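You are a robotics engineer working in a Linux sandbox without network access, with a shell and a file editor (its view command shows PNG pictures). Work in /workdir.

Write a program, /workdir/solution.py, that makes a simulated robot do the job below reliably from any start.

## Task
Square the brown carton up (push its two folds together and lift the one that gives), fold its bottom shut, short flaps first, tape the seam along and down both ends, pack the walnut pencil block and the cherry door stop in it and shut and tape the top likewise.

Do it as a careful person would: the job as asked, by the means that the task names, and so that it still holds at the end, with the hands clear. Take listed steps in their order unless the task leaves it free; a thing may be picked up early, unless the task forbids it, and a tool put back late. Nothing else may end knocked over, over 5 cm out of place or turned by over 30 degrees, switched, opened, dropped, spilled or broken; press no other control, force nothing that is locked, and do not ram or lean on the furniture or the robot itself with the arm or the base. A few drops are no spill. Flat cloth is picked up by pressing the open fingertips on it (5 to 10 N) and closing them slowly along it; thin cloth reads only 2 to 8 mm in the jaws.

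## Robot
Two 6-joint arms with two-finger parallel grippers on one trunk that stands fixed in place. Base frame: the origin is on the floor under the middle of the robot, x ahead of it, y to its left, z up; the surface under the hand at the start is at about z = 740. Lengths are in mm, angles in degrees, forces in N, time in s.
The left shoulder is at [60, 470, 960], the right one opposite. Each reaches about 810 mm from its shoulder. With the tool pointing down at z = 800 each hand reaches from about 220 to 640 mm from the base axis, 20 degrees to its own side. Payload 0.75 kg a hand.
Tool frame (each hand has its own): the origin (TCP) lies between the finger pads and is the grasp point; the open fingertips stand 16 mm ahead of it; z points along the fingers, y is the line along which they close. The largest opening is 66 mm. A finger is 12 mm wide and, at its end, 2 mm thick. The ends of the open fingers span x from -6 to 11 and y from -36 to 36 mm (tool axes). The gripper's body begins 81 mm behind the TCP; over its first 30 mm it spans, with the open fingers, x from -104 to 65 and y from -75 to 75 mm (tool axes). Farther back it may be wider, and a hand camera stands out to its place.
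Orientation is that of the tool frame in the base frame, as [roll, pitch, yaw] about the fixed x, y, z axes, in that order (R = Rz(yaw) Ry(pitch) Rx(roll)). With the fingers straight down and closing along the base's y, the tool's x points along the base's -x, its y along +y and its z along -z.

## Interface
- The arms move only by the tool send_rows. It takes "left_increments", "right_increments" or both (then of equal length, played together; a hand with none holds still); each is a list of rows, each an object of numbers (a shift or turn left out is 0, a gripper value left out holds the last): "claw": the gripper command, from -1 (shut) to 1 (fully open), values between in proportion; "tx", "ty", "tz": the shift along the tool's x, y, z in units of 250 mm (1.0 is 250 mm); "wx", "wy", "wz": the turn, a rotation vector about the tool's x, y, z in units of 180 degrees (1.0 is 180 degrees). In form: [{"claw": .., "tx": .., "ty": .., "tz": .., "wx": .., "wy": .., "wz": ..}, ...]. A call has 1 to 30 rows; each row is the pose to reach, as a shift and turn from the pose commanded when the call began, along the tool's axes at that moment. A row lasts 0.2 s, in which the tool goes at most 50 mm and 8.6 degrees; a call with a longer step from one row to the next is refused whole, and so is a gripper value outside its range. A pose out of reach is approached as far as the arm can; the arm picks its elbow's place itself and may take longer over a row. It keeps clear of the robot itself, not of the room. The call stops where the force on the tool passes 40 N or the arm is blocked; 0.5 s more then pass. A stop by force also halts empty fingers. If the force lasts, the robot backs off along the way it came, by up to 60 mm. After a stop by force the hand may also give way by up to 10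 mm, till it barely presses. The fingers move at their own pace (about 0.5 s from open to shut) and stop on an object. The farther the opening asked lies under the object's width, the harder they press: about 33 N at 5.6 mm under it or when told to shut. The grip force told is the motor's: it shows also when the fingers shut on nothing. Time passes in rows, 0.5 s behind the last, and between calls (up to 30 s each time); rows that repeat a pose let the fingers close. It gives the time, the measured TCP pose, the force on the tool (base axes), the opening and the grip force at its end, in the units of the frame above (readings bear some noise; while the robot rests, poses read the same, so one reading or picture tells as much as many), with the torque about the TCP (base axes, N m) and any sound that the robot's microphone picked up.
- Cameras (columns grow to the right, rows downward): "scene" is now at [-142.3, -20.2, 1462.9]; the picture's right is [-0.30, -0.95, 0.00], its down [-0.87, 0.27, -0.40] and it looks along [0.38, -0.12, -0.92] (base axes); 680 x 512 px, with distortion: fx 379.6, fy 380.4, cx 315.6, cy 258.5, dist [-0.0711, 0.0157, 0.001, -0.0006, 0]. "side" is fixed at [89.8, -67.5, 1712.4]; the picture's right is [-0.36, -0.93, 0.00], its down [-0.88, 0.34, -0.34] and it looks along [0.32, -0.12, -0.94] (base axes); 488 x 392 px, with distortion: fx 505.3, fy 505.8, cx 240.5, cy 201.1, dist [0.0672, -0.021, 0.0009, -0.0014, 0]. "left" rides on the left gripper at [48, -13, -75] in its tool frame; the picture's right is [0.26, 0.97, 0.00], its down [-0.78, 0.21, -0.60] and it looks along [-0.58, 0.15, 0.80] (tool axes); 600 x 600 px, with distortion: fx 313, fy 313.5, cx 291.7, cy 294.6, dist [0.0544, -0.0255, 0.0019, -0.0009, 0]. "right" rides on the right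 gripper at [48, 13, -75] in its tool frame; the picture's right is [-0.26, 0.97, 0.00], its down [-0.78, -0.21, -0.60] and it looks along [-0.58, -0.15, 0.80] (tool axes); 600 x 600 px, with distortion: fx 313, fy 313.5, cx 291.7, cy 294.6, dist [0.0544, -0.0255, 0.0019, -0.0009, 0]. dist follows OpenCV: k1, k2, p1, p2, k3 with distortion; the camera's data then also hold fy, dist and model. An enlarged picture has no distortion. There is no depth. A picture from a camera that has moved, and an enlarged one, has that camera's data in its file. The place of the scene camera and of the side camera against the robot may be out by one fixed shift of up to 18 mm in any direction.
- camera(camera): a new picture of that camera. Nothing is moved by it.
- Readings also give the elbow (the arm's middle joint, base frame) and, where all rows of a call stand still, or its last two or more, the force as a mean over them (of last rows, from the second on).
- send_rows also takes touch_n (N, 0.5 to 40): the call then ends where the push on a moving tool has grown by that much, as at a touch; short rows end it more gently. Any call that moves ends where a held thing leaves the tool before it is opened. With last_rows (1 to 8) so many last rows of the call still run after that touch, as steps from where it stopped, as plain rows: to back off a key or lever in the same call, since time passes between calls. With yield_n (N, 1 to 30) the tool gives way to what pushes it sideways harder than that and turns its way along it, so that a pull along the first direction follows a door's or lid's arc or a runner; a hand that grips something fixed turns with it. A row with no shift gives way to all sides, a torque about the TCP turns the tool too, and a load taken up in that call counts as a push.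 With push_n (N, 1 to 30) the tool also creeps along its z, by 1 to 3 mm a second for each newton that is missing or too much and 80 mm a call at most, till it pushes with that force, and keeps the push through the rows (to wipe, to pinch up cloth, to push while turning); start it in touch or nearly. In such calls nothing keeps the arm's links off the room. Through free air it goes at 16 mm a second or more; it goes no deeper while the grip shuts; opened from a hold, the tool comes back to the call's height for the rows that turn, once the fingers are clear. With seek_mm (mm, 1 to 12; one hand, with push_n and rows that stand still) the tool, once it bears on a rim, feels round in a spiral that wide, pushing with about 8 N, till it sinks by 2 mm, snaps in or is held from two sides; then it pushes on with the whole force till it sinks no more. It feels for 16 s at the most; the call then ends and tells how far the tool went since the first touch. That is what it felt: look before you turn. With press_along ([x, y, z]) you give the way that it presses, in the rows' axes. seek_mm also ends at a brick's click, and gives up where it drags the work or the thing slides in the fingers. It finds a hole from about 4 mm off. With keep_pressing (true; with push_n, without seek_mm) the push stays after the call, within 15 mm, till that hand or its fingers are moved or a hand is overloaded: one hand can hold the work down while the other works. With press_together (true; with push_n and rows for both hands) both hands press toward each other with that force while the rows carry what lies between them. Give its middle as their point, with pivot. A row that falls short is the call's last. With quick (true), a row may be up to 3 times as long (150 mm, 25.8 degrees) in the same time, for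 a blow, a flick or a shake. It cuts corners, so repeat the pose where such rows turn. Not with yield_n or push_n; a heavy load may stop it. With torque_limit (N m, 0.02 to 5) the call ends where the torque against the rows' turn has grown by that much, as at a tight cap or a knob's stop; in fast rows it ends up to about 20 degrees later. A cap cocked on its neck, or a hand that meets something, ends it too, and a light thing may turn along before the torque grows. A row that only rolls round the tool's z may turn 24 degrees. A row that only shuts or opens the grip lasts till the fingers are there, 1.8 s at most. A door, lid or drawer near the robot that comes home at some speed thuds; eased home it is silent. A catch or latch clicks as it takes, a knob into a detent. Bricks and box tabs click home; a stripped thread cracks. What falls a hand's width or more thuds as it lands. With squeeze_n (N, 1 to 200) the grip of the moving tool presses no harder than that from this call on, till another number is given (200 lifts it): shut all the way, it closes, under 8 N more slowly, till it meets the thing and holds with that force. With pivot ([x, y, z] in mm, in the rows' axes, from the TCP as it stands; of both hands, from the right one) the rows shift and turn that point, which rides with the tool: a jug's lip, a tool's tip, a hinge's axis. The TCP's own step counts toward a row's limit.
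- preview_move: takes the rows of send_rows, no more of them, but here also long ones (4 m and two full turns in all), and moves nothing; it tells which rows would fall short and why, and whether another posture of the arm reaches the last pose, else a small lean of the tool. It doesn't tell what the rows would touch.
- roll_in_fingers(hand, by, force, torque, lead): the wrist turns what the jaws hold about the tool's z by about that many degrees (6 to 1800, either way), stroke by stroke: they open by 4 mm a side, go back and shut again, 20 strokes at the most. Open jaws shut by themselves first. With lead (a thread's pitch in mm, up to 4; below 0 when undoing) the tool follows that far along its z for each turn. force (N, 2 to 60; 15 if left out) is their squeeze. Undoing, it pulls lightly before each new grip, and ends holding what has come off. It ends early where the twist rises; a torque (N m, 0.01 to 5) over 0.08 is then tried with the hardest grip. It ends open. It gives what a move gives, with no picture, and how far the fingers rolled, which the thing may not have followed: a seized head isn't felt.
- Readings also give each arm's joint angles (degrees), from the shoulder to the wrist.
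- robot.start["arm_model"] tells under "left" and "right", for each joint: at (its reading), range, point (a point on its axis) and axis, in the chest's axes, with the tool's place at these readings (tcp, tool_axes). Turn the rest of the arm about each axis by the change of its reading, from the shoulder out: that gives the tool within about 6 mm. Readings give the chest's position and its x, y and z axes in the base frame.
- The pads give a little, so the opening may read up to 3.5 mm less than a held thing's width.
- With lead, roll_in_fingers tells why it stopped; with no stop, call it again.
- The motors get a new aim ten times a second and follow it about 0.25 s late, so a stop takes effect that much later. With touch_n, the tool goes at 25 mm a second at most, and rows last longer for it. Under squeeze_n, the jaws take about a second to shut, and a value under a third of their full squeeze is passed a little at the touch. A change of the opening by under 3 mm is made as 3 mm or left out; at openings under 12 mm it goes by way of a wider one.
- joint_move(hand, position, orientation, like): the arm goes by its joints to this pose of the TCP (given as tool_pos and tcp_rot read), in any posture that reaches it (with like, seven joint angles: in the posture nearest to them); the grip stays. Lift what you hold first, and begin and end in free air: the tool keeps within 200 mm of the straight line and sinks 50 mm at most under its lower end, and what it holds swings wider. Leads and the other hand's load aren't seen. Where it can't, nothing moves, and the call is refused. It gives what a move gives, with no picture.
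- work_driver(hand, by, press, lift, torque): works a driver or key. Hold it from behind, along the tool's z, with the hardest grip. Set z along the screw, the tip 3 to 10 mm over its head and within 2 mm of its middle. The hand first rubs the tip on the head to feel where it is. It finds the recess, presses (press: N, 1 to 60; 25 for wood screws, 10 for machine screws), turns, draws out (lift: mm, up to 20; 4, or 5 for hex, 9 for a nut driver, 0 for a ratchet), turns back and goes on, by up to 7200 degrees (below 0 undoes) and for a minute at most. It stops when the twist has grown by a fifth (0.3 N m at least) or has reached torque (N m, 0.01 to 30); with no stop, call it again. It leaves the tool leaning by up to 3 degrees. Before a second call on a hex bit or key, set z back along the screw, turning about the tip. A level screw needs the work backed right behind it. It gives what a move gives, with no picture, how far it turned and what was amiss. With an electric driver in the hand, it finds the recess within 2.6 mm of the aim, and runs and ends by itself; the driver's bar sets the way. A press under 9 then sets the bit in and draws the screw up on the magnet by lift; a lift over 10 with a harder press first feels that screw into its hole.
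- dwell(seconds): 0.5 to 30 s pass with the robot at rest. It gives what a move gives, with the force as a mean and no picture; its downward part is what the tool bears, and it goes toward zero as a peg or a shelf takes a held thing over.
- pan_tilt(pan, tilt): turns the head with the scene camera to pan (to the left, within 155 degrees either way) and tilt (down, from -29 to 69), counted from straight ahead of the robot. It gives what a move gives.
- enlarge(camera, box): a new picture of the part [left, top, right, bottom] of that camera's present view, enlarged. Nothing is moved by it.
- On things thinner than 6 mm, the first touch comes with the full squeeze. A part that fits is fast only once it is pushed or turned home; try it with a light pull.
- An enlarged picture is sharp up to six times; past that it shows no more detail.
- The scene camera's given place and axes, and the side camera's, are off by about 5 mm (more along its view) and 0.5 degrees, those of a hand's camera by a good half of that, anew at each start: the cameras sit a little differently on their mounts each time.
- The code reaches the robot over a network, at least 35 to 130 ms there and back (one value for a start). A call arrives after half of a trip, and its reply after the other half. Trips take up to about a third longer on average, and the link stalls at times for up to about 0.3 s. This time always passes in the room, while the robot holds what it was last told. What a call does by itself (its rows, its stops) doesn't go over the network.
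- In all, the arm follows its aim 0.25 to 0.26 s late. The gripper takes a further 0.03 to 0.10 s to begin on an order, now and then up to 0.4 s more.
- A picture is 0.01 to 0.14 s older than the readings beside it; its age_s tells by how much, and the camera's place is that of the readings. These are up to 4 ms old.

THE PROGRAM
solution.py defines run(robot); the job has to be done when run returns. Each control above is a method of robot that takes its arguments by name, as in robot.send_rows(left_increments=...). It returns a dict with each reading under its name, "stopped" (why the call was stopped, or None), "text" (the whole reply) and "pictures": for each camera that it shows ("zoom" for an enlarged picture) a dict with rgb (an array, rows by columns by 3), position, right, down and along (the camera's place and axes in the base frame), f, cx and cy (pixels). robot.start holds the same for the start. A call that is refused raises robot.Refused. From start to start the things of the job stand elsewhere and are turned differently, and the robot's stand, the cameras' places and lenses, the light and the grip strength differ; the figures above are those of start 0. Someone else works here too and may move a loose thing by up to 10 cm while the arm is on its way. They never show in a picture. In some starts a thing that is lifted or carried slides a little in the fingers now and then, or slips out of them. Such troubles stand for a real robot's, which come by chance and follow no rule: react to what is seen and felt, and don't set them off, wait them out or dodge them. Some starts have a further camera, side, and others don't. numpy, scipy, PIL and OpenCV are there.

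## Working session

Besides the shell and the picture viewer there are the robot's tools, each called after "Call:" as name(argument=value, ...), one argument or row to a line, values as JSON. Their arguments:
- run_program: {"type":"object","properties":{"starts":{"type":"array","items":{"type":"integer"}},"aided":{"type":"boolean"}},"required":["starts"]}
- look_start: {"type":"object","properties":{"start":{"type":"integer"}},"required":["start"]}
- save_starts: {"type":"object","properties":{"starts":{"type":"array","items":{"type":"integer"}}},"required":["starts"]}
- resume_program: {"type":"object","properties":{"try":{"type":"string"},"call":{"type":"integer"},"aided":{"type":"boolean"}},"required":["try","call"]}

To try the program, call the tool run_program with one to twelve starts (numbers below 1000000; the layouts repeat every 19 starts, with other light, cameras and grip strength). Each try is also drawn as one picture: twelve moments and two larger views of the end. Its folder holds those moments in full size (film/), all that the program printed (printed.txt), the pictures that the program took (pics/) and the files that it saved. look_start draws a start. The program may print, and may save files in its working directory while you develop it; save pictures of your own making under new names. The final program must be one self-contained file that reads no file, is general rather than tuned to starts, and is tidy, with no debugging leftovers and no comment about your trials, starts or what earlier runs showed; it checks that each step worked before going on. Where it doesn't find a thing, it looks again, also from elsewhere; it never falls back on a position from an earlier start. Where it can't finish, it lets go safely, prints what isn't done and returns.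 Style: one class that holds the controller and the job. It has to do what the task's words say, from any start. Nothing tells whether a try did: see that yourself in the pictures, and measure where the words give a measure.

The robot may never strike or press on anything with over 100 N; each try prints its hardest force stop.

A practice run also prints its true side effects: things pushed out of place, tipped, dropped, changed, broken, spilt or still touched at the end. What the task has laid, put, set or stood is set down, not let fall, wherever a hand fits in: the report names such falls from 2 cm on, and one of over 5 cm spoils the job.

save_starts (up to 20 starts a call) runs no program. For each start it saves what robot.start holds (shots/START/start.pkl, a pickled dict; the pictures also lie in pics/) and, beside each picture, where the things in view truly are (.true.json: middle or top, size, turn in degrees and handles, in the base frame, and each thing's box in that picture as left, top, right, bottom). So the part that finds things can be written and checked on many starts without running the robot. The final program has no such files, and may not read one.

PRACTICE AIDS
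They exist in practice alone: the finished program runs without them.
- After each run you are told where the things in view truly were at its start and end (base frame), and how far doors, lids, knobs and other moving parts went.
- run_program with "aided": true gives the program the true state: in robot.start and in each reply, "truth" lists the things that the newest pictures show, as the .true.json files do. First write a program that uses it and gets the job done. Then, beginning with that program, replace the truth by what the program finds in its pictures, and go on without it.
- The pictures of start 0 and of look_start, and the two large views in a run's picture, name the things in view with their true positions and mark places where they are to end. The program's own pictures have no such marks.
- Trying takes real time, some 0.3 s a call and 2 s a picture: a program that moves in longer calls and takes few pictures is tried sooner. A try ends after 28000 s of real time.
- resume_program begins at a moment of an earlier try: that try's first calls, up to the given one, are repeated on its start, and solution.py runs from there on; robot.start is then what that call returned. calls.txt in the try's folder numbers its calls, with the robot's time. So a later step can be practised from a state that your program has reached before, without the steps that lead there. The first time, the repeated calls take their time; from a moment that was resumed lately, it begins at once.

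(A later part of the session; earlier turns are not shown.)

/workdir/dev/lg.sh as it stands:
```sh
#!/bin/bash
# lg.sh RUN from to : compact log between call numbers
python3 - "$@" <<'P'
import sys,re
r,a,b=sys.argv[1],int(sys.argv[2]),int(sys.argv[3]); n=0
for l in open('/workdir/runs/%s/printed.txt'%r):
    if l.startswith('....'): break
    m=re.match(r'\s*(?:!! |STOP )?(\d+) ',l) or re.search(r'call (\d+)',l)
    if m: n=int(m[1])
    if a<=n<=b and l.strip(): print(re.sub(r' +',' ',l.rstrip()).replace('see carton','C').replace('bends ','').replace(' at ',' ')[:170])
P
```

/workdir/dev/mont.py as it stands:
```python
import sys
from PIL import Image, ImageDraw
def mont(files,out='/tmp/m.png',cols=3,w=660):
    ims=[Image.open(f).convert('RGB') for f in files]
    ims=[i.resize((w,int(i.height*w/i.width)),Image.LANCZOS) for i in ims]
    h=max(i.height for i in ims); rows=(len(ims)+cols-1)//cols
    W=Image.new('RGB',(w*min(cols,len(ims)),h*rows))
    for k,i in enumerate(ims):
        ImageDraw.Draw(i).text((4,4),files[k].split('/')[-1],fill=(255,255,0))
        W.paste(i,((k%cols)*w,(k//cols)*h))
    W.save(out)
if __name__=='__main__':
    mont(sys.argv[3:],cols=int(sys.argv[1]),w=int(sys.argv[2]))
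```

Call:
run_program(
  starts=[102,103,104,106,108,109],
  aided=true,
)

```text
start 102: the program ran to its end; ended at 1247 s after 552 calls; force stops 0; side effects: none; picture: runs/083_start102/film.png
truly, at the start (base frame, mm): brown carton middle [461.0, -126.0, 742.0], turned -114.0 degrees; walnut pencil block middle [488.0, 200.0, 759.0], turned 41.0 degrees; brown carton inside top [420.0, -108.0, 818.0], turned -114.0 degrees; cherry door stop middle [315.0, 141.0, 757.0], turned -133.0 degrees; brown carton front bottom flap middle [380.0, -90.0, 742.0], turned to 0.0 degrees (shut 90.0, open 0.0); brown carton left bottom flap middle [395.0, -64.0, 748.0], turned to 0.0 degrees (shut 90.0, open 0.0); brown carton left wall middle [473.0, -98.0, 748.0], turned to 2.0 degrees (shut 90.0, open 0.0); brown carton back bottom flap middle [320.0, -227.0, 751.0], turned to 0.0 degrees (shut 90.0, open 0.0); brown carton back wall middle [401.0, -263.0, 751.0], turned to 178.0 degrees (shut 90.0, open 0.0); brown carton right bottom flap middle [311.0, -257.0, 744.0], turned to -0.0 degrees (shut 90.0, open 0.0); brown carton left top flap middle [551.0, -132.0, 748.0], turned to 0.0 degrees (shut 90.0, open 0.0); brown carton front top flap middle [543.0, -161.0, 742.0], turned to 0.0 degrees (shut 90.0, open 0.0); brown carton back top flap middle [483.0, -298.0, 751.0], turned to 0.0 degrees (shut 90.0, open 0.0); carton leaflet middle [704.0, -151.0, 873.0], turned -101.0 degrees; red tape gun middle [425.0, -499.0, 769.0], turned 9.0 degrees
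truly, at the end (base frame, mm): brown carton middle [314.0, -143.0, 792.0], turned 90.0 degrees; walnut pencil block middle [488.0, 200.0, 759.0], turned 41.0 degrees; brown carton inside top [390.0, -143.0, 748.0], turned 90.0 degrees; cherry door stop middle [390.0, -117.0, 764.0], turned 178.0 degrees; brown carton back top flap middle [467.0, -138.0, 881.0], turned to 0.4 degrees (shut 90.0, open 0.0); brown carton front top flap middle [314.0, -143.0, 881.0], turned to 0.9 degrees (shut 90.0, open 0.0); brown carton right top flap middle [390.0, -34.0, 877.0], turned to 0.0 degrees (shut 90.0, open 0.0); brown carton left top flap middle [391.0, -248.0, 877.0], turned to -0.0 degrees (shut 90.0, open 0.0); brown carton back wall middle [467.0, -138.0, 792.0], turned to 91.8 degrees (shut 90.0, open 0.0); brown carton right wall middle [390.0, -34.0, 792.0], turned to 88.2 degrees (shut 90.0, open 0.0); brown carton left wall middle [391.0, -248.0, 792.0], turned to 88.2 degrees (shut 90.0, open 0.0); brown carton back bottom flap middle [429.0, -139.0, 742.0], turned to 90.3 degrees (shut 90.0, open 0.0); brown carton front bottom flap middle [352.0, -143.0, 742.0], turned to 90.3 degrees (shut 90.0, open 0.0); brown carton right bottom flap middle [391.0, -72.0, 746.0], turned to 90.0 degrees (shut 90.0, open 0.0); brown carton left bottom flap middle [390.0, -210.0, 746.0], turned to 90.0 degrees (shut 90.0, open 0.0); carton leaflet middle [704.0, -151.0, 873.0], turned -101.0 degrees
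truly, parts that move: brown carton front bottom flap turns from 90 (shut) to 0 (open) degrees: 0 at the start, -2.7 to 90.3 on the way, 90.3 at the end; brown carton left bottom flap turns from 90 (shut) to 0 (open) degrees: 0 at the start, 0 to 137.1 on the way, 90 at the end; brown carton left wall turns from 90 (shut) to 0 (open) degrees: 2 at the start, 2 to 134.6 on the way, 88.2 at the end; brown carton back bottom flap turns from 90 (shut) to 0 (open) degrees: 0 at the start, -14.4 to 90.3 on the way, 90.3 at the end; brown carton back wall turns from 90 (shut) to 0 (open) degrees: 178 at the start, 45.4 to 178 on the way, 91.8 at the end; brown carton right bottom flap turns from 90 (shut) to 0 (open) degrees: -0 at the start, -0 to 136.3 on the way, 90 at the end; brown carton left top flap turns from 90 (shut) to 0 (open) degrees: 0 at the start, 0 to 0 on the way, -0 at the end; brown carton front top flap turns from 90 (shut) to 0 (open) degrees: 0 at the start, 0 to 2.9 on the way, 0.9 at the end
e [88,90,90,90,90,1,0,0,0] err [-1,-4,1] [1,-4,1]
  550 see carton 0.75 at [390,-145,793] yaw 89 bends [89,90,90,90,90,3,2,2,0] true [88,90,90,90,90,1,0,0,0] err [-1,-4,1] [1,-5,1]
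  552 search door stop 0.97 at [392,-121,763] yaw 176 err [2,-4,-1] -1 tilt 1/8



............................................................................................................................................................................................................................................................................................................................................................................................................................................................................................................................................................................................................................................................................................................................................................................................................................................................................................................................................................................................................................................................................................................................................................................................................................................................................................................................................................................................................................................................................................................................................................
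~~~~~~~^^^^^^
  File "solution.py", line 1777, in lies_inside
    if self.search(guesses, (32, 80), SEARCH[name][2], view, tilt=4.):
       ~~~~~~~~~~~^^^^^^^^^^^^^^^^^^^^^^^^^^^^^^^^^^^^^^^^^^^^^^^^^^^
  File "solution.py", line 1929, in search
    pickle.dump(dict(views=[dict(view,log=None)],guesses=guesses,errors=s.errors,things=s.things),open('q%04d.pkl'%s.n,'wb')); s.overlay(view,s.things[name] if ok else guesses[0],'%04d%s'%(s.n,view['camera'][0]))
    ~~~~~~~~~~~^^^^^^^^^^^^^^^^^^^^^^^^^^^^^^^^^^^^^^^^^^^^^^^^^^^^^^^^^^^^^^^^^^^^^^^^^^^^^^^^^^^^^^^^^^^^^^^^^^^^^^^^^^^^^^
_pickle.PicklingError: Can't pickle <function shaded_wood at 0x7f6537e78400>: import of module '<run_path>' failed

== end at (12, 0) call 552 t 1247

start 103: the program ran to its end; ended at 1203 s after 586 calls; force stops 0; side effects: none; picture: runs/083_start103/film.png
truly, at the start (base frame, mm): brown carton middle [433.0, -178.0, 742.0], turned -96.0 degrees; walnut pencil block middle [540.0, 187.0, 759.0], turned -60.0 degrees; brown carton inside top [389.0, -173.0, 818.0], turned -96.0 degrees; cherry door stop middle [377.0, 154.0, 757.0], turned -57.0 degrees; brown carton left bottom flap middle [352.0, -139.0, 748.0], turned to 0.0 degrees (shut 90.0, open 0.0); brown carton front bottom flap middle [345.0, -169.0, 742.0], turned to 0.0 degrees (shut 90.0, open 0.0); brown carton left wall middle [436.0, -148.0, 748.0], turned to 2.0 degrees (shut 90.0, open 0.0); brown carton back bottom flap middle [330.0, -318.0, 751.0], turned to 0.0 degrees (shut 90.0, open 0.0); brown carton back wall middle [418.0, -327.0, 751.0], turned to 178.0 degrees (shut 90.0, open 0.0); brown carton left top flap middle [521.0, -156.0, 748.0], turned to 0.0 degrees (shut 90.0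, open 0.0); brown carton front top flap middle [521.0, -187.0, 742.0], turned to 0.0 degrees (shut 90.0, open 0.0); brown carton right bottom flap middle [330.0, -348.0, 744.0], turned to -0.0 degrees (shut 90.0, open 0.0); brown carton back top flap middle [506.0, -336.0, 751.0], turned to 0.0 degrees (shut 90.0, open 0.0); red tape gun middle [465.0, -511.0, 769.0], turned -3.0 degrees; carton leaflet middle [757.0, -287.0, 873.0], turned -84.0 degrees
truly, at the end (base frame, mm): brown carton middle [322.0, -159.0, 792.0], turned 89.0 degrees; walnut pencil block middle [540.0, 187.0, 759.0], turned -60.0 degrees; brown carton inside top [399.0, -160.0, 748.0], turned 89.0 degrees; cherry door stop middle [399.0, -132.0, 764.0], turned 180.0 degrees; brown carton back top flap middle [475.0, -159.0, 881.0], turned to 0.4 degrees (shut 90.0, open 0.0); brown carton front top flap middle [323.0, -159.0, 881.0], turned to 0.9 degrees (shut 90.0, open 0.0); brown carton right top flap middle [400.0, -52.0, 877.0], turned to -0.4 degrees (shut 90.0, open 0.0); brown carton left top flap middle [397.0, -266.0, 877.0], turned to -0.0 degrees (shut 90.0, open 0.0); brown carton back wall middle [476.0, -159.0, 792.0], turned to 90.7 degrees (shut 90.0, open 0.0); brown carton right wall middle [401.0, -52.0, 792.0], turned to 89.3 degrees (shut 90.0, open 0.0); brown carton left wall middle [397.0, -266.0, 792.0], turned to 89.3 degrees (shut 90.0, open 0.0); brown carton back bottom flap middle [437.0, -159.0, 742.0], turned to 90.3 degrees (shut 90.0, open 0.0); brown carton front bottom flap middle [360.0, -159.0, 742.0], turned to 90.3 degrees (shut 90.0, open 0.0); brown carton right bottom flap middle [400.0, -90.0, 746.0], turned to 90.0 degrees (shut 90.0, open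 0.0); brown carton left bottom flap middle [397.0, -228.0, 746.0], turned to 90.0 degrees (shut 90.0, open 0.0); carton leaflet middle [757.0, -287.0, 873.0], turned -84.0 degrees
truly, parts that move: brown carton left bottom flap turns from 90 (shut) to 0 (open) degrees: 0 at the start, 0 to 137.1 on the way, 90 at the end; brown carton front bottom flap turns from 90 (shut) to 0 (open) degrees: 0 at the start, -2.3 to 90.3 on the way, 90.3 at the end; brown carton left wall turns from 90 (shut) to 0 (open) degrees: 2 at the start, 2 to 135 on the way, 89.3 at the end; brown carton back bottom flap turns from 90 (shut) to 0 (open) degrees: 0 at the start, -14.4 to 90.3 on the way, 90.3 at the end; brown carton back wall turns from 90 (shut) to 0 (open) degrees: 178 at the start, 45 to 178 on the way, 90.7 at the end; brown carton left top flap turns from 90 (shut) to 0 (open) degrees: 0 at the start, 0 to 0 on the way, -0 at the end; brown carton front top flap turns from 90 (shut) to 0 (open) degrees: 0 at the start, 0 to 3.4 on the way, 0.9 at the end; brown carton right bottom flap turns from 90 (shut) to 0 (open) degrees: -0 at the start, -0 to 136.8 on the way, 90 at the end
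3,5,0]
  586 search door stop 0.93 at [396,-129,763] yaw 177 err [-3,3,-1] -2 tilt 1/10



............................................................................................................................................................................................................................................................................................................................................................................................................................................................................................................................................................................................................................................................................................................................................................................................................................................................................................................................................................................................................................................................................................................................................................................................................................................................................................................................................................................................................................................................................................................................................................
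!! 362 8_0 a move was stopped: stopped in row 26 (right hand): the held thing left the tool; the comm return_gun:1599 put_away:1827 put_gun_back:1589 [89,?,?,90,90,?,?,?,0]
~~~~~~~^^^^^^
  File "solution.py", line 1777, in lies_inside
    if self.search(guesses, (32, 80), SEARCH[name][2], view, tilt=4.):
       ~~~~~~~~~~~^^^^^^^^^^^^^^^^^^^^^^^^^^^^^^^^^^^^^^^^^^^^^^^^^^^
  File "solution.py", line 1929, in search
    pickle.dump(dict(views=[dict(view,log=None)],guesses=guesses,errors=s.errors,things=s.things),open('q%04d.pkl'%s.n,'wb')); s.overlay(view,s.things[name] if ok else guesses[0],'%04d%s'%(s.n,view['camera'][0]))
    ~~~~~~~~~~~^^^^^^^^^^^^^^^^^^^^^^^^^^^^^^^^^^^^^^^^^^^^^^^^^^^^^^^^^^^^^^^^^^^^^^^^^^^^^^^^^^^^^^^^^^^^^^^^^^^^^^^^^^^^^^
_pickle.PicklingError: Can't pickle <function shaded_wood at 0x7f1645ce0400>: import of module '<run_path>' failed

== end at (12, 0) call 586 t 1203

start 104: the program ran to its end; ended at 955 s after 433 calls; force stops 0; side effects: none; picture: runs/083_start104/film.png
truly, at the start (base frame, mm): brown carton middle [478.0, -9.0, 742.0], turned -113.0 degrees; walnut pencil block middle [533.0, 277.0, 759.0], turned 61.0 degrees; brown carton inside top [437.0, 9.0, 818.0], turned -113.0 degrees; cherry door stop middle [430.0, 298.0, 757.0], turned -73.0 degrees; brown carton back bottom flap middle [337.0, -112.0, 751.0], turned to 0.0 degrees (shut 90.0, open 0.0); brown carton right bottom flap middle [329.0, -141.0, 744.0], turned to -0.0 degrees (shut 90.0, open 0.0); brown carton left bottom flap middle [412.0, 52.0, 748.0], turned to 0.0 degrees (shut 90.0, open 0.0); brown carton front bottom flap middle [397.0, 26.0, 742.0], turned to 0.0 degrees (shut 90.0, open 0.0); brown carton back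 wall middle [419.0, -147.0, 751.0], turned to 178.0 degrees (shut 90.0, open 0.0); brown carton left wall middle [490.0, 19.0, 748.0], turned to 2.0 degrees (shut 90.0, open 0.0); brown carton back top flap middle [501.0, -182.0, 751.0], turned to 0.0 degrees (shut 90.0, open 0.0); brown carton front top flap middle [560.0, -44.0, 742.0], turned to 0.0 degrees (shut 90.0, open 0.0); brown carton left top flap middle [568.0, -15.0, 748.0], turned to 0.0 degrees (shut 90.0, open 0.0)
truly, at the end (base frame, mm): brown carton middle [307.0, -137.0, 866.0], turned -94.0 degrees; walnut pencil block middle [533.0, 277.0, 759.0], turned 61.0 degrees; brown carton inside top [384.0, -142.0, 911.0], turned -94.0 degrees; cherry door stop middle [430.0, 298.0, 757.0], turned -73.0 degrees; red tape gun middle [556.0, -518.0, 769.0], turned 54.0 degrees; brown carton right bottom flap middle [380.0, -212.0, 915.0], turned to 87.9 degrees (shut 90.0, open 0.0); brown carton left wall middle [391.0, -36.0, 866.0], turned to 89.0 degrees (shut 90.0, open 0.0); brown carton left bottom flap middle [388.0, -74.0, 915.0], turned to 87.9 degrees (shut 90.0, open 0.0); brown carton left top flap middle [391.0, -36.0, 782.0], turned to 0.0 degrees (shut 90.0, open 0.0)
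truly, parts that move: brown carton back bottom flap turns from 90 (shut) to 0 (open) degrees: 0 at the start, -14.2 to 90.4 on the way, 53.2 at the end; brown carton right bottom flap turns from 90 (shut) to 0 (open) degrees: -0 at the start, -0.6 to 136.8 on the way, 87.9 at the end; brown carton left bottom flap turns from 90 (shut) to 0 (open) degrees: 0 at the start, -0.7 to 137.7 on the way, 87.9 at the end; brown carton front bottom flap turns from 90 (shut) to 0 (open) degrees: 0 at the start, -0.8 to 90.4 on the way, 53.2 at the end; brown carton back wall turns from 90 (shut) to 0 (open) degrees: 178 at the start, 45 to 178 on the way, 91 at the end; brown carton left wall turns from 90 (shut) to 0 (open) degrees: 2 at the start, 2 to 135 on the way, 89 at the end; brown carton back top flap turns from 90 (shut) to 0 (open) degrees: 0 at the start, -1.3 to 8.5 on the way, 1.8 at the end; brown carton front top flap turns from 90 (shut) to 0 (open) degrees: 0 at the start, -2.2 to 2.8 on the way, 0.6 at the end
0,90,-2,6,0,0] err [-1,-3,1] [2,-3,1]
== 7_3 take_gun call 419 t 918 cpu 70
  420 see tape gun 0.10 FAIL at [592,-412,894] yaw 35 err [36,106,125] -18 tilt 87/0
  421 search tape gun FAIL
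  421 search tape gun 0.70 at [295,-734,765] yaw -179 err [-261,-216,-4] -53 tilt 179/0
  422 see tape gun 0.53 at [297,-730,765] yaw 179 err [-259,-212,-4] -54 tilt 179/0
  426 see tape gun 0.41 FAIL at [297,-729,765] yaw 179 err [-259,-211,-4] -54 tilt 179/0
!! 427 7_3 the tape gun is no longer where it was take_gun:1569 pick:1548 still_there:1038 [89,90,90,91,92,-1,5,0,?]



............................................................................................................................................................................................................................................................................................................................................................................................................................................................................................................................................................................................................................................................................................................................................................................................................................................................................................................................................................................................................................................................................................................................................................................................................................................................................................................................................................................................................................................................................................................................................................
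!! 375 7_4 a hand found nothing to press on tape_half:1643 press:782 [89,90,90,90,90,2,8,0,?]
!! 388 7_2 the far flap is out of reach shut_long_flaps:1502 [89,53,53,88,88,2,2,0,0]
!! 395 7_2 the right hand finds no free way shut_long_flaps:1503 travel:897 [89,53,53,88,88,?,2,0,0]
!! 427 7_3 the tape gun is no longer where it was take_gun:1569 pick:1548 still_there:1038 [89,90,90,91,92,-1,5,0,?]
== end at (7, 0) call 433 t 955

start 106: the program ran to its end; ended at 875 s after 415 calls; force stops 0; side effects: none; picture: runs/083_start106/film.png
truly, at the start (base frame, mm): brown carton middle [343.0, -165.0, 742.0], turned -82.0 degrees; walnut pencil block middle [503.0, 279.0, 759.0], turned 158.0 degrees; brown carton inside top [299.0, -172.0, 818.0], turned -82.0 degrees; cherry door stop middle [378.0, 283.0, 757.0], turned -92.0 degrees; brown carton left wall middle [338.0, -136.0, 748.0], turned to 2.0 degrees (shut 90.0, open 0.0); brown carton left top flap middle [422.0, -123.0, 748.0], turned to 0.0 degrees (shut 90.0, open 0.0); brown carton front top flap middle [431.0, -152.0, 742.0], turned to 0.0 degrees (shut 90.0, open 0.0); brown carton back wall middle [364.0, -314.0, 751.0], turned to 178.0 degrees (shut 90.0, open 0.0); brown carton left bottom flap middle [254.0, -148.0, 748.0], turned to 0.0 degrees (shut 90.0, open 0.0); brown carton back top flap middle [452.0, -301.0, 751.0], turned to 0.0 degrees (shut 90.0, open 0.0); brown carton front bottom flap middle [255.0, -178.0, 742.0], turned to 0.0 degrees (shut 90.0, open 0.0); brown carton back bottom flap middle [277.0, -327.0, 751.0], turned to 0.0 degrees (shut 90.0, open 0.0); red tape gun middle [463.0, -461.0, 769.0], turned 0.0 degrees; carton leaflet middle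 [750.0, -79.0, 873.0], turned -82.0 degrees
truly, at the end (base frame, mm): brown carton middle [321.0, -269.0, 848.0], turned -19.0 degrees; walnut pencil block middle [503.0, 279.0, 759.0], turned 158.0 degrees; brown carton inside top [379.0, -336.0, 849.0], turned -19.0 degrees; cherry door stop middle [378.0, 283.0, 757.0], turned -92.0 degrees; brown carton left bottom flap middle [377.0, -340.0, 917.0], turned to 87.4 degrees (shut 90.0, open 0.0); red tape gun middle [326.0, -458.0, 767.0], turned -178.0 degrees; brown carton back bottom flap middle [414.0, -379.0, 848.0], turned to 52.3 degrees (shut 90.0, open 0.0); brown carton front bottom flap middle [324.0, -350.0, 849.0], turned to 48.7 degrees (shut 90.0, open 0.0); brown carton left wall middle [393.0, -294.0, 955.0], turned to 89.3 degrees (shut 90.0, open 0.0); brown carton right bottom flap middle [379.0, -340.0, 780.0], turned to 87.6 degrees (shut 90.0, open 0.0); brown carton back wall middle [467.0, -319.0, 849.0], turned to 90.7 degrees (shut 90.0, open 0.0); brown carton left top flap middle [420.0, -213.0, 955.0], turned to 0.2 degrees (shut 90.0, open 0.0); brown carton back top flap middle [495.0, -235.0, 849.0], turned to 1.4 degrees (shut 90.0, open 0.0); blue buffing cloth middle [651.0, 455.0, 758.0], its own corners [[542.0, 426.0, 741.0], [650.0, 452.0, 741.0], [771.0, 522.0, 741.0], [674.0, 391.0, 741.0]], 26% lying open; brown carton front top flap middle [350.0, -185.0, 848.0], turned to -0.2 degrees (shut 90.0, open 0.0)
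truly, parts that move: brown carton left wall turns from 90 (shut) to 0 (open) degrees: 2 at the start, 2 to 135 on the way, 89.3 at the end; brown carton left top flap turns from 90 (shut) to 0 (open) degrees: 0 at the start, 0 to 0.2 on the way, 0.2 at the end; brown carton front top flap turns from 90 (shut) to 0 (open) degrees: 0 at the start, -1.4 to 2.7 on the way, -0.2 at the end; brown carton back wall turns from 90 (shut) to 0 (open) degrees: 178 at the start, 45 to 178 on the way, 90.7 at the end; brown carton left bottom flap turns from 90 (shut) to 0 (open) degrees: 0 at the start, 0 to 137.3 on the way, 87.4 at the end; brown carton back top flap turns from 90 (shut) to 0 (open) degrees: 0 at the start, 0 to 3.1 on the way, 1.4 at the end; brown carton front bottom flap turns from 90 (shut) to 0 (open) degrees: 0 at the start, -2.3 to 90.4 on the way, 48.7 at the end; brown carton back bottom flap turns from 90 (shut) to 0 (open) degrees: 0 at the start, -14.5 to 90.4 on the way, 52.3 at the end
9,52,87,88,0,1,0,?] err [35,123,-143] [-26,-81,70]
  406 see carton 0.34 FAIL at [398,-274,812] yaw -106 bends [93,94,75,92,82,81,13,4,1] true [89,49,52,87,88,0,1,0,?] err [35,123,-143] [-26,-81,70]
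  407 search carton 0.55 at [353,-260,861] yaw -109 bends [91,92,74,92,84,-35,10,2,-18] true [89,49,52,87,?,?,?,?,?] err [-4,134,-94]
  408 see carton 0.40 FAIL at [352,-262,861] yaw -108 bends [91,91,71,90,84,-35,-14,5,-20] true [89,49,52,87,?,?,?,?,?] err [-6,133,-94]
!! 411 7_0 the carton is not to be seen fold_near_flap:1451 flaps:1389 find:1026 [89,49,52,87,?,?,?,?,?]



............................................................................................................................................................................................................................................................................................................................................................................................................................................................................................................................................................................................................................................................................................................................................................................................................................................................................................................................................................................................................................................................................................................................................................................................................................................................................................................................................................................................................................................................................................................................................................
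!! 300 7_2 the long flaps spring open shut_long_flaps:1493 [90,61,36,88,88,1,0,0,0]
!! 358 7_4 a hand found nothing to press on tape_half:1635 press:782 [89,90,90,91,91,-1,3,0,?]
!! 391 7_0 the carton is not to be seen fold_near_flap:1451 flaps:1389 find:1026 [89,49,52,87,?,?,?,?,?]
!! 411 7_0 the carton is not to be seen fold_near_flap:1451 flaps:1389 find:1026 [89,49,52,87,?,?,?,?,?]
== end at (7, 0) call 415 t 875

start 108: the program ran to its end; ended at 1524 s after 835 calls; force stops 0; side effects: none; picture: runs/083_start108/film.png
truly, at the start (base frame, mm): brown carton middle [426.0, -46.0, 742.0], turned -87.0 degrees; walnut pencil block middle [554.0, 272.0, 759.0], turned 1.0 degrees; brown carton inside top [381.0, -48.0, 818.0], turned -87.0 degrees; cherry door stop middle [388.0, 235.0, 757.0], turned -28.0 degrees; brown carton left wall middle [424.0, -16.0, 748.0], turned to 2.0 degrees (shut 90.0, open 0.0); brown carton left bottom flap middle [339.0, -20.0, 748.0], turned to 0.0 degrees (shut 90.0, open 0.0); brown carton front bottom flap middle [337.0, -51.0, 742.0], turned to 0.0 degrees (shut 90.0, open 0.0); brown carton left top flap middle [509.0, -11.0, 748.0], turned to 0.0 degrees (shut 90.0, open 0.0); brown carton back bottom flap middle [345.0, -200.0, 751.0], turned to 0.0 degrees (shut 90.0, open 0.0); brown carton front top flap middle [514.0, -41.0, 742.0], turned to 0.0 degrees (shut 90.0, open 0.0); brown carton back wall middle [434.0, -196.0, 751.0], turned to 178.0 degrees (shut 90.0, open 0.0); brown carton back top flap middle [522.0, -191.0, 751.0], turned to 0.0 degrees (shut 90.0, open 0.0); blue buffing cloth middle [651.0, 505.0, 758.0], its own corners [[542.0, 476.0, 741.0], [650.0, 502.0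, 741.0], [771.0, 572.0, 741.0], [674.0, 441.0, 741.0]], 26% lying open
truly, at the end (base frame, mm): brown carton middle [502.0, -147.0, 866.0], turned 92.0 degrees; walnut pencil block middle [554.0, 272.0, 759.0], turned 1.0 degrees; brown carton inside top [425.0, -150.0, 911.0], turned 92.0 degrees; cherry door stop middle [388.0, 235.0, 757.0], turned -28.0 degrees; red tape gun middle [457.0, -409.0, 769.0], turned 1.0 degrees; brown carton left wall middle [429.0, -255.0, 866.0], turned to 89.0 degrees (shut 90.0, open 0.0); brown carton left bottom flap middle [429.0, -217.0, 913.0], turned to 89.7 degrees (shut 90.0, open 0.0); brown carton right wall middle [421.0, -42.0, 866.0], turned to 89.0 degrees (shut 90.0, open 0.0); brown carton left top flap middle [429.0, -255.0, 782.0], turned to -0.0 degrees (shut 90.0, open 0.0); brown carton right bottom flap middle [422.0, -80.0, 913.0], turned to 89.7 degrees (shut 90.0, open 0.0)
truly, parts that move: brown carton left wall turns from 90 (shut) to 0 (open) degrees: 2 at the start, 2 to 134.7 on the way, 89 at the end; brown carton left bottom flap turns from 90 (shut) to 0 (open) degrees: 0 at the start, 0 to 137.4 on the way, 89.7 at the end; brown carton front bottom flap turns from 90 (shut) to 0 (open) degrees: 0 at the start, -3.1 to 90.4 on the way, 90 at the end; brown carton left top flap turns from 90 (shut) to 0 (open) degrees: 0 at the start, 0 to 0 on the way, -0 at the end; brown carton back bottom flap turns from 90 (shut) to 0 (open) degrees: 0 at the start, -13.2 to 90.4 on the way, 90 at the end; brown carton front top flap turns from 90 (shut) to 0 (open) degrees: 0 at the start, -1.3 to 2.9 on the way, -0 at the end; brown carton back wall turns from 90 (shut) to 0 (open) degrees: 178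 at the start, 45.3 to 178 on the way, 91 at the end; brown carton back top flap turns from 90 (shut) to 0 (open) degrees: 0 at the start, -0.1 to 5.2 on the way, 0.9 at the end
0,2,0,0] true [89,90,90,90,90,0,1,0,0] err [-3,-1,0] [-3,-1,0]
  817 see carton 0.75 at [422,-149,866] yaw 92 bends [88,89,90,90,90,0,2,0,0] true [89,90,90,90,90,0,1,0,0] err [-3,-1,0] [-3,-2,0]
  824 see carton 0.75 at [422,-149,866] yaw 92 bends [88,89,90,90,90,0,2,0,0] true [89,90,90,90,90,0,1,0,0] err [-3,-1,0] [-3,-2,0]
!! 831 9_0 the carton does not turn face_untaped_end:1660 swivel:1334 [89,90,90,90,90,0,1,0,0]



............................................................................................................................................................................................................................................................................................................................................................................................................................................................................................................................................................................................................................................................................................................................................................................................................................................................................................................................................................................................................................................................................................................................................................................................................................................................................................................................................................................................................................................................................................................................................................
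!! 360 7_3 a move was stopped: stopped in row 8 (right hand): the held thing left the tool; the comma take_gun:1571 nudge:763 move:1951 [89,86,87,90,90,0,4,0,0]
!! 545 9_0 the carton does not turn face_untaped_end:1660 swivel:1334 [89,90,90,90,90,0,1,0,0]
!! 640 9_0 the carton does not turn face_untaped_end:1660 swivel:1334 [89,90,90,90,90,0,1,0,0]
!! 732 9_0 the carton does not turn face_untaped_end:1660 swivel:1334 [89,90,90,90,90,0,1,0,0]
!! 831 9_0 the carton does not turn face_untaped_end:1660 swivel:1334 [89,90,90,90,90,0,1,0,0]
== end at (9, 0) call 835 t 1524

start 109: the program ran to its end; ended at 1163 s after 542 calls; force stops 0; side effects: none; picture: runs/083_start109/film.png
truly, at the start (base frame, mm): brown carton middle [345.0, -130.0, 742.0], turned -90.0 degrees; walnut pencil block middle [415.0, 200.0, 759.0], turned -90.0 degrees; brown carton inside top [300.0, -130.0, 818.0], turned -90.0 degrees; cherry door stop middle [293.0, 263.0, 757.0], turned 162.0 degrees; brown carton left bottom flap middle [260.0, -100.0, 748.0], turned to 0.0 degrees (shut 90.0, open 0.0); brown carton front bottom flap middle [256.0, -130.0, 742.0], turned to 0.0 degrees (shut 90.0, open 0.0); brown carton left wall middle [345.0, -100.0, 748.0], turned to 2.0 degrees (shut 90.0, open 0.0); brown carton left top flap middle [430.0, -100.0, 748.0], turned to 0.0 degrees (shut 90.0, open 0.0); brown carton back bottom flap middle [256.0, -280.0, 751.0], turned to 0.0 degrees (shut 90.0, open 0.0); brown carton front top flap middle [434.0, -130.0, 742.0], turned to 0.0 degrees (shut 90.0, open 0.0); brown carton back wall middle [345.0, -280.0, 751.0], turned to 178.0 degrees (shut 90.0, open 0.0); brown carton back top flap middle [434.0,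 -280.0, 751.0], turned to 0.0 degrees (shut 90.0, open 0.0); carton leaflet middle [645.0, -130.0, 873.0], turned -90.0 degrees
truly, at the end (base frame, mm): brown carton middle [309.0, -148.0, 792.0], turned 89.0 degrees; walnut pencil block middle [415.0, 200.0, 759.0], turned -90.0 degrees; brown carton inside top [386.0, -149.0, 748.0], turned 89.0 degrees; cherry door stop middle [391.0, -123.0, 763.0], turned -178.0 degrees; brown carton back top flap middle [462.0, -145.0, 881.0], turned to 0.5 degrees (shut 90.0, open 0.0); brown carton front top flap middle [310.0, -148.0, 881.0], turned to 0.7 degrees (shut 90.0, open 0.0); brown carton left top flap middle [385.0, -254.0, 877.0], turned to -0.0 degrees (shut 90.0, open 0.0); brown carton right top flap middle [387.0, -40.0, 877.0], turned to 0.0 degrees (shut 90.0, open 0.0); brown carton back wall middle [463.0, -145.0, 792.0], turned to 91.9 degrees (shut 90.0, open 0.0); brown carton left wall middle [385.0, -254.0, 792.0], turned to 88.1 degrees (shut 90.0, open 0.0); brown carton right wall middle [387.0, -40.0, 792.0], turned to 88.1 degrees (shut 90.0, open 0.0); brown carton back bottom flap middle [425.0, -145.0, 742.0], turned to 90.3 degrees (shut 90.0, open 0.0); brown carton front bottom flap middle [347.0, -149.0, 742.0], turned to 90.3 degrees (shut 90.0, open 0.0); brown carton left bottom flap middle [384.0, -215.0, 746.0], turned to 90.0 degrees (shut 90.0, open 0.0); brown carton right bottom flap middle [388.0, -78.0, 746.0], turned to 90.0 degrees (shut 90.0, open 0.0); carton leaflet middle [645.0, -130.0, 873.0], turned -90.0 degrees
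truly, parts that move: brown carton left bottom flap turns from 90 (shut) to 0 (open) degrees: 0 at the start, 0 to 137.4 on the way, 90 at the end; brown carton front bottom flap turns from 90 (shut) to 0 (open) degrees: 0 at the start, -2 to 90.3 on the way, 90.3 at the end; brown carton left wall turns from 90 (shut) to 0 (open) degrees: 2 at the start, 2 to 135 on the way, 88.1 at the end; brown carton left top flap turns from 90 (shut) to 0 (open) degrees: 0 at the start, 0 to 0 on the way, -0 at the end; brown carton back bottom flap turns from 90 (shut) to 0 (open) degrees: 0 at the start, -13.6 to 90.4 on the way, 90.3 at the end; brown carton front top flap turns from 90 (shut) to 0 (open) degrees: 0 at the start, -1.4 to 2.7 on the way, 0.7 at the end; brown carton back wall turns from 90 (shut) to 0 (open) degrees: 178 at the start, 45 to 178 on the way, 91.9 at the end; brown carton back top flap turns from 90 (shut) to 0 (open) degrees: 0 at the start, -14 to 6.7 on the way, 0.5 at the end
rue [88,90,90,90,90,1,0,0,0] err [2,-1,1] [1,-2,2]
  540 see carton 0.81 at [388,-148,793] yaw 89 bends [89,90,90,90,90,0,2,1,-2] true [88,90,90,90,90,1,0,0,0] err [2,-1,1] [1,-2,2]
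  542 search door stop 0.96 at [395,-124,764] yaw 179 err [4,-1,1] -2 tilt 1/8



............................................................................................................................................................................................................................................................................................................................................................................................................................................................................................................................................................................................................................................................................................................................................................................................................................................................................................................................................................................................................................................................................................................................................................................................................................................................................................................................................................................................................................................................................................................................................................
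~~~~~~~^^^^^^
  File "solution.py", line 1777, in lies_inside
    if self.search(guesses, (32, 80), SEARCH[name][2], view, tilt=4.):
       ~~~~~~~~~~~^^^^^^^^^^^^^^^^^^^^^^^^^^^^^^^^^^^^^^^^^^^^^^^^^^^
  File "solution.py", line 1929, in search
    pickle.dump(dict(views=[dict(view,log=None)],guesses=guesses,errors=s.errors,things=s.things),open('q%04d.pkl'%s.n,'wb')); s.overlay(view,s.things[name] if ok else guesses[0],'%04d%s'%(s.n,view['camera'][0]))
    ~~~~~~~~~~~^^^^^^^^^^^^^^^^^^^^^^^^^^^^^^^^^^^^^^^^^^^^^^^^^^^^^^^^^^^^^^^^^^^^^^^^^^^^^^^^^^^^^^^^^^^^^^^^^^^^^^^^^^^^^^
_pickle.PicklingError: Can't pickle <function shaded_wood at 0x7f4427e1c400>: import of module '<run_path>' failed

== end at (12, 0) call 542 t 1163
```

```bash
cd /workdir; dev/lg.sh 083_start104 335 400; echo; dev/lg.sh 083_start106 280 375
```

```text
 337 see tape gun 0.52 [556,-434,768] yaw 19 err [14,-7,-1] 0 tilt 0/0
 341 held 0.70 [531,-449,959] yaw 19 err [7,-3,-6] 1 tilt 73/73 in tool [-38,18,90] [-1,-107,0] pivot 72
 343 held 0.43 [543,-443,961] yaw 21 err [29,4,4] -2 tilt 68/83 in tool [-25,19,97] [-1,-95,1] pivot 84
 345 held 0.47 [556,-435,969] yaw 22 err [32,7,9] 0 tilt 59/75 in tool [-29,20,98] [-2,-97,0] pivot 83
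 347 held 0.37 [563,-431,974] yaw 21 err [33,8,11] 0 tilt 52/70 in tool [-26,20,100] [-2,-95,-1] pivot 84
 349 held 0.41 [570,-430,979] yaw 20 err [38,8,15] -1 tilt 47/69 in tool [-21,19,103] [-2,-93,-2] pivot 87
== 7_4 tape_half call 349 t 775 cpu 40
 350 C 0.72 [390,-147,868] yaw -93 [88,91,88,90,83,2,-1,0,-1] true [89,90,90,90,90,1,8,0,0] err [1,-3,2] [3,-3,2]
 357 held 0.44 [357,-142,1106] yaw 129 err [12,-1,-20] -6 tilt 105/113 in tool [10,11,112] [1,-77,-3] pivot 102
!! 375 7_4 a hand found nothing to press on tape_half:1643 press:782 [89,90,90,90,90,2,8,0,?]
 381 held 0.54 [339,-375,1112] yaw 94 err [1,-4,3] -1 tilt 91/93 in tool [18,19,90] [0,-72,-2] pivot 107
STOP 382 stopped in row 30 (right hand): the held thing left the tool; the commanded pose is now the measured one
While backing off: a move was stopped: stopped in row 30 (right hand): the held thing left the tool; the commanded pose is now the measured one
 384 held 0.09 [590,-415,967] yaw 36 err [34,103,198] -17 tilt 55/0 in tool [18,19,90] [0,-72,-2] pivot 107
While backing off: the tape gun is not to be seen in the hand
== 7_0 fold_near_flap call 384 t 837 cpu 42
 385 C 0.78 [385,-146,867] yaw -93 [89,57,54,84,87,2,-1,0,-1] true [89,53,53,88,88,2,2,0,0] err [3,-2,1] [4,-3,2]
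== 7_1 fold_far_flap call 385 t 837 cpu 43
 386 C 0.80 [385,-146,867] yaw -93 [89,57,54,84,87,2,-1,0,-1] true [89,53,53,88,88,2,2,0,0] err [3,-2,1] [4,-3,2]
== 7_2 shut_long_flaps call 386 t 837 cpu 45
 387 C 0.79 [385,-146,868] yaw -93 [89,57,54,84,87,2,-1,0,-1] true [89,53,53,88,88,2,2,0,0] err [3,-2,1] [3,-3,2]
!! 388 7_2 the far flap is out of reach shut_long_flaps:1502 [89,53,53,88,88,2,2,0,0]
STOP 389 stopped in row 1 (right hand): the held thing left the tool; the commanded pose is now the measured one
While backing off: a move was stopped: stopped in row 1 (right hand): the held thing left the tool; the commanded pose is now the measured one
While backing off: the right hand finds no free way
While backing off: the right hand finds no free way
== 7_0 fold_near_flap call 391 t 851 cpu 54
 392 C 0.82 [385,-146,867] yaw -93 [89,57,54,117,87,2,-1,0,-1] true [89,53,53,88,88,2,2,0,0] err [3,-3,1] [3,-3,2]
== 7_1 fold_far_flap call 392 t 851 cpu 56
 393 C 0.81 [385,-146,867] yaw -93 [89,57,54,117,87,2,-1,0,-1] true [89,53,53,88,88,?,2,0,0] err [3,-3,1] [4,-3,1]
== 7_2 shut_long_flaps call 393 t 851 cpu 57
 394 C 0.81 [385,-146,867] yaw -93 [89,57,54,117,87,2,-1,0,-1] true [89,53,53,88,88,?,2,0,0] err [3,-3,1] [4,-3,1]
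!! 395 7_2 the right hand finds no free way shut_long_flaps:1503 travel:897 [89,53,53,88,88,?,2,0,0]
== 7_0 fold_near_flap call 399 t 879 cpu 64
 400 C 0.82 [385,-146,867] yaw -93 [89,57,54,114,87,2,-1,0,-1] true [89,?,53,88,88,?,?,0,0] err [2,-3,1] [4,-3,2]
== 7_1 fold_far_flap call 400 t 879 cpu 66

 281 C 0.76 [400,-145,867] yaw -91 [87,-2,-3,81,82,2,0,0,-1] true [87,-1,-1,83,83,2,1,0,0] err [-1,-2,1] [0,-1,2]
== 7_1 fold_far_flap call 288 t 621 cpu 32
 289 C 0.74 [405,-144,867] yaw -93 [88,61,-3,87,87,2,0,0,-1] true [88,63,-1,89,87,1,1,0,0] err [0,-2,0] [1,-2,0]
== 7_2 shut_long_flaps call 298 t 649 cpu 34
 299 C 0.63 [399,-144,867] yaw -95 [89,51,-3,90,90,2,0,0,-1] true [90,61,36,88,88,1,0,0,0] err [0,-2,-1] [0,-2,-1]
!! 300 7_2 the long flaps spring open shut_long_flaps:1493 [90,61,36,88,88,1,0,0,0]
== 7_0 fold_near_flap call 306 t 670 cpu 36
 307 C 0.73 [400,-137,867] yaw -96 [89,39,36,81,84,2,0,0,-1] true [90,34,36,86,86,1,0,0,0] err [-1,-2,1] [0,-1,1]
== 7_1 fold_far_flap call 307 t 670 cpu 37
 308 C 0.72 [400,-137,867] yaw -96 [89,39,36,81,84,2,0,0,-1] true [90,?,?,86,86,?,?,0,0] err [-1,-2,1] [0,-1,1]
== 7_2 shut_long_flaps call 308 t 670 cpu 39
 309 C 0.72 [400,-137,867] yaw -96 [89,39,36,81,84,2,0,0,-1] true [90,?,?,86,86,?,?,0,0] err [-1,-2,1] [0,-1,1]
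 316 C 0.71 [401,-138,867] yaw -96 [89,39,78,79,83,1,0,0,-1] true [89,34,90,90,90,-1,3,0,0] err [-2,-2,1] [-1,-2,1]
== 7_3 take_gun call 322 t 705 cpu 41
 323 see tape gun 0.57 [471,-468,768] yaw 0
 327 see tape gun 0.58 [472,-468,768] yaw 0 err [9,-7,-1] 0 tilt 0/0
 333 held 0.68 [439,-470,963] yaw -2 err [5,-2,-1] 1 tilt 72/77 in tool [-36,18,86] [-1,-108,-1] pivot 71
 335 held 0.47 [448,-475,964] yaw -5 err [6,-7,0] -3 tilt 67/72 in tool [-19,14,93] [1,-95,-2] pivot 84
 337 held 0.38 [467,-476,974] yaw -5 err [24,-7,10] -3 tilt 55/72 in tool [-27,13,93] [2,-100,-2] pivot 80
 339 held 0.41 [478,-474,983] yaw -3 err [31,-6,19] -1 tilt 47/71 in tool [-25,15,94] [0,-99,-3] pivot 81
 341 held 0.39 [482,-475,987] yaw -4 err [32,-8,22] -3 tilt 42/70 in tool [-16,12,97] [1,-95,-3] pivot 85
 343 held 0.37 [489,-474,997] yaw -2 err [36,-8,30] -1 tilt 36/69 in tool [-15,12,96] [1,-93,-1] pivot 87
== 7_4 tape_half call 343 t 732 cpu 43
 344 C 0.70 [402,-138,868] yaw -96 [88,90,87,91,82,0,0,0,-1] true [89,90,90,91,91,-1,3,0,0] err [-2,-2,2] [0,-2,2]
 349 held 0.32 [407,-132,1112] yaw 76 err [46,-9,-12] -66 tilt 88/120 in tool [-19,11,98] [1,-95,-2] pivot 85
!! 358 7_4 a hand found nothing to press on tape_half:1635 press:782 [89,90,90,91,91,-1,3,0,?]
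 364 held 0.33 [399,-152,1126] yaw 86 err [40,-9,-13] -56 tilt 91/121 in tool [-16,11,98] [1,-94,-2] pivot 86
== 7_0 fold_near_flap call 375 t 800 cpu 47
```

View /workdir/runs/083_start106/film.png

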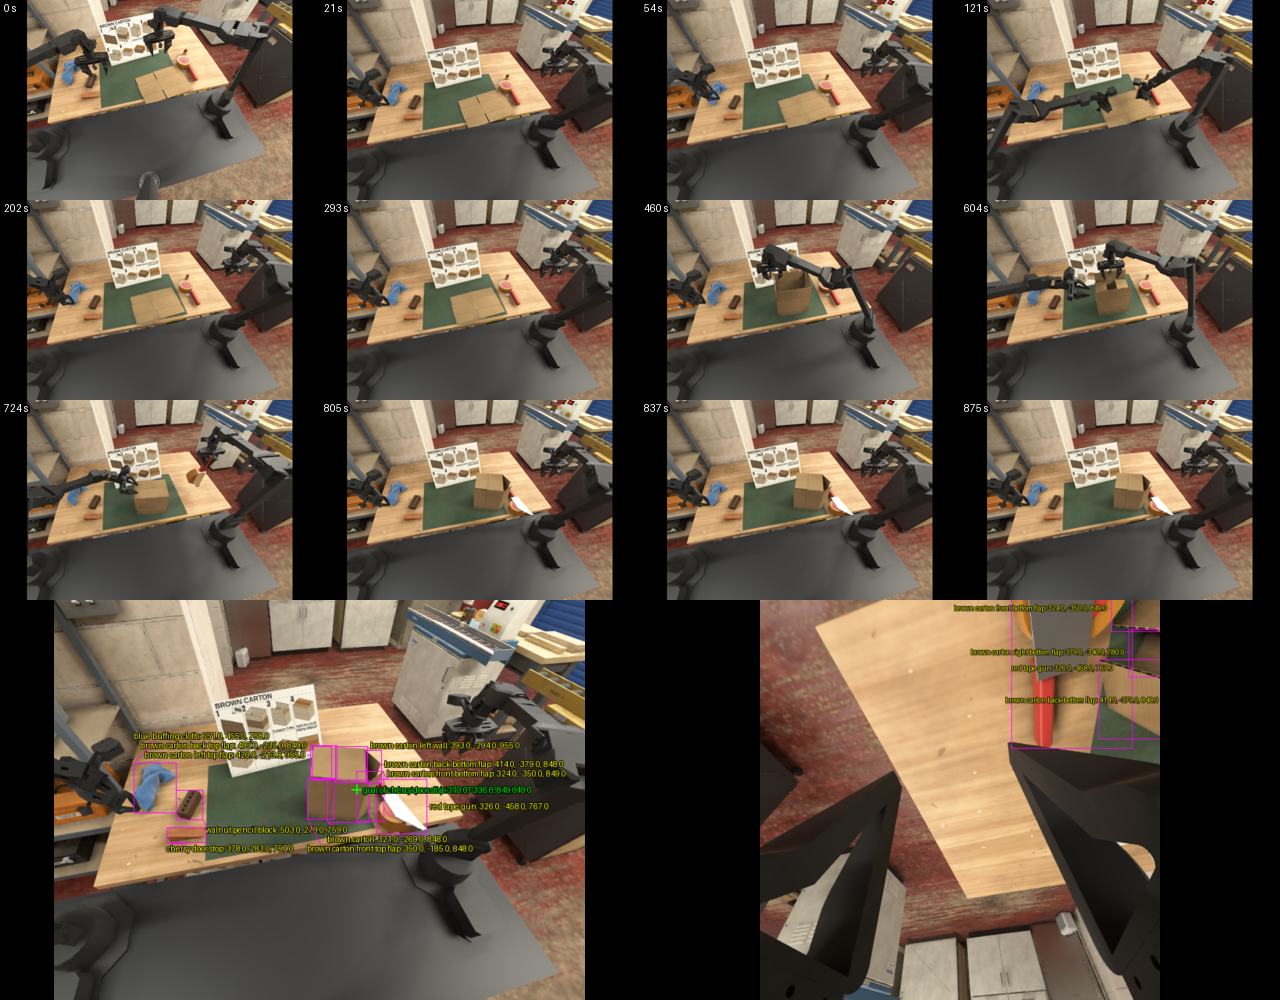

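```bash
cd /workdir/runs; python3 ../dev/mont.py 4 400 083_start106/v0333r.jpg 083_start106/v0335r.jpg 083_start106/v0337r.jpg 083_start106/v0343r.jpg 083_start106/v0349s.jpg 083_start104/v0343r.jpg 083_start104/v0347r.jpg 083_start104/v0357s.jpg; grep -h ' held ' 083_start10[2389]/printed.txt | sed 's/  */ /g' | cut -c1-130
```

```text
 302 held 0.35 at [403,-514,963] yaw 5 err [-2,-5,-2] 0 tilt 66/62 in tool [-47,17,84] [1,-115,0] pivot 65
 304 held 0.50 at [409,-513,960] yaw 6 err [2,-5,-1] 0 tilt 63/63 in tool [-16,18,100] [1,-94,1] pivot 86
 310 held 0.66 at [396,-137,1114] yaw 87 err [1,-3,-3] -1 tilt 91/91 in tool [-11,18,101] [1,-93,1] pivot 87
 334 held 0.53 at [372,-494,913] yaw 85 err [0,-3,-2] 0 tilt 90/90 in tool [-13,8,105] [5,-92,-3] pivot 87
 412 held 0.50 at [411,-508,962] yaw 8 err [4,-5,-1] 1 tilt 63/65 in tool [-51,18,84] [-1,-118,-1] pivot 62
 414 held 0.59 at [410,-503,957] yaw 11 err [2,-4,-1] 1 tilt 67/67 in tool [-5,19,101] [0,-87,1] pivot 93
 420 held 0.68 at [395,-138,1112] yaw 94 err [1,-3,-3] 0 tilt 90/90 in tool [-2,19,102] [0,-87,1] pivot 93
 444 held 0.53 at [427,-499,912] yaw 93 err [2,-5,-3] 0 tilt 90/90 in tool [-6,7,104] [6,-87,-3] pivot 93
STOP 180 stopped in row 7 (right hand): the held thing left the tool; the commanded pose is now the measured one
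 324 held 0.67 at [434,-510,955] yaw -6 err [2,4,1] 1 tilt 72/73 in tool [-38,17,92] [0,-108,0] pivot 71
 326 held 0.58 at [433,-509,954] yaw -5 err [2,4,1] 2 tilt 75/76 in tool [-6,17,102] [1,-87,0] pivot 92
 334 held 0.70 at [403,-138,1113] yaw 83 err [-2,7,-1] 1 tilt 90/90 in tool [-6,18,104] [1,-87,1] pivot 93
 360 held 0.55 at [345,-499,913] yaw 81 err [-1,6,0] 1 tilt 89/88 in tool [-1,7,106] [5,-86,-3] pivot 94
STOP 361 stopped in row 26 (right hand): the held thing left the tool; the commanded pose is now the measured one
!! 362 8_0 a move was stopped: stopped in row 26 (right hand): the held thing left the tool; the comm return_gun:1599 put_away:182
 378 held 0.72 at [337,-577,954] yaw 1 err [4,2,2] 1 tilt 73/76 in tool [-36,17,92] [0,-107,-1] pivot 72
 380 held 0.52 at [346,-579,958] yaw 0 err [3,2,2] 1 tilt 69/70 in tool [-17,17,98] [0,-94,0] pivot 85
 382 held 0.53 at [350,-578,955] yaw 1 err [5,2,-1] 2 tilt 68/70 in tool [-6,18,103] [0,-87,0] pivot 93
 384 held 0.47 at [347,-576,952] yaw 2 err [2,4,-4] 3 tilt 70/70 in tool [-2,19,105] [0,-85,0] pivot 94
 462 held 0.60 at [438,-508,960] yaw -2 err [1,3,3] 2 tilt 72/72 in tool [-39,17,88] [0,-109,1] pivot 71
 464 held 0.55 at [441,-508,953] yaw -1 err [3,5,-1] 4 tilt 73/73 in tool [-10,18,103] [0,-89,1] pivot 90
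 471 held 0.74 at [408,-134,1114] yaw 96 err [-3,6,0] 0 tilt 90/90 in tool [-10,18,103] [1,-89,1] pivot 91
 495 held 0.55 at [445,-508,925] yaw 93 err [1,4,-1] 0 tilt 88/88 in tool [-5,8,104] [4,-89,-3] pivot 91
!! 362 8_0 a move was stopped: stopped in row 26 (right hand): the held thing left the tool; the comm return_gun:1599 put_away:182
STOP 359 stopped in row 8 (right hand): the held thing left the tool; the commanded pose is now the measured one
!! 360 7_3 a move was stopped: stopped in row 8 (right hand): the held thing left the tool; the comma take_gun:1571 nudge:763 move
 396 held 0.60 at [401,-432,954] yaw -9 err [3,0,7] 0 tilt 77/77 in tool [-28,16,95] [0,-104,0] pivot 76
 398 held 0.45 at [419,-435,956] yaw -10 err [5,0,4] 0 tilt 65/68 in tool [-24,16,100] [0,-102,-1] pivot 77
 400 held 0.56 at [416,-436,953] yaw -10 err [1,-1,4] 1 tilt 69/69 in tool [0,16,104] [1,-86,0] pivot 94
 408 held 0.66 at [389,-137,1110] yaw 89 err [0,1,-1] 0 tilt 91/91 in tool [5,16,107] [1,-85,1] pivot 94
 430 held 0.54 at [375,-507,920] yaw 85 err [0,-4,-2] 0 tilt 88/88 in tool [7,4,108] [6,-85,-5] pivot 95
!! 360 7_3 a move was stopped: stopped in row 8 (right hand): the held thing left the tool; the comma take_gun:1571 nudge:763 move
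STOP 164 stopped in row 7 (right hand): the held thing left the tool; the commanded pose is now the measured one
 314 held 0.20 at [351,-489,966] yaw -1 err [3,1,-5] 0 tilt 63/60 in tool [-51,18,82] [0,-117,1] pivot 62
 316 held 0.53 at [356,-488,966] yaw 0 err [5,1,-1] 1 tilt 62/62 in tool [-13,18,98] [0,-91,1] pivot 88
 324 held 0.61 at [391,-144,1114] yaw 94 err [4,0,-2] 0 tilt 91/92 in tool [-6,18,97] [0,-89,1] pivot 90
 348 held 0.54 at [392,-505,916] yaw 88 err [5,-1,-2] 0 tilt 90/89 in tool [-11,8,100] [5,-89,-3] pivot 90
 418 held 0.49 at [357,-482,966] yaw 3 err [4,1,-1] 0 tilt 64/64 in tool [-48,18,81] [0,-117,0] pivot 63
 420 held 0.57 at [358,-481,962] yaw 5 err [5,1,0] 0 tilt 67/67 in tool [-7,18,97] [0,-87,1] pivot 92
 428 held 0.60 at [383,-142,1113] yaw 94 err [3,0,-2] 0 tilt 90/90 in tool [-4,18,98] [0,-87,1] pivot 92
 449 held 0.54 at [412,-509,916] yaw 93 err [6,0,-1] 0 tilt 90/89 in tool [-8,9,101] [4,-87,-3] pivot 93
```

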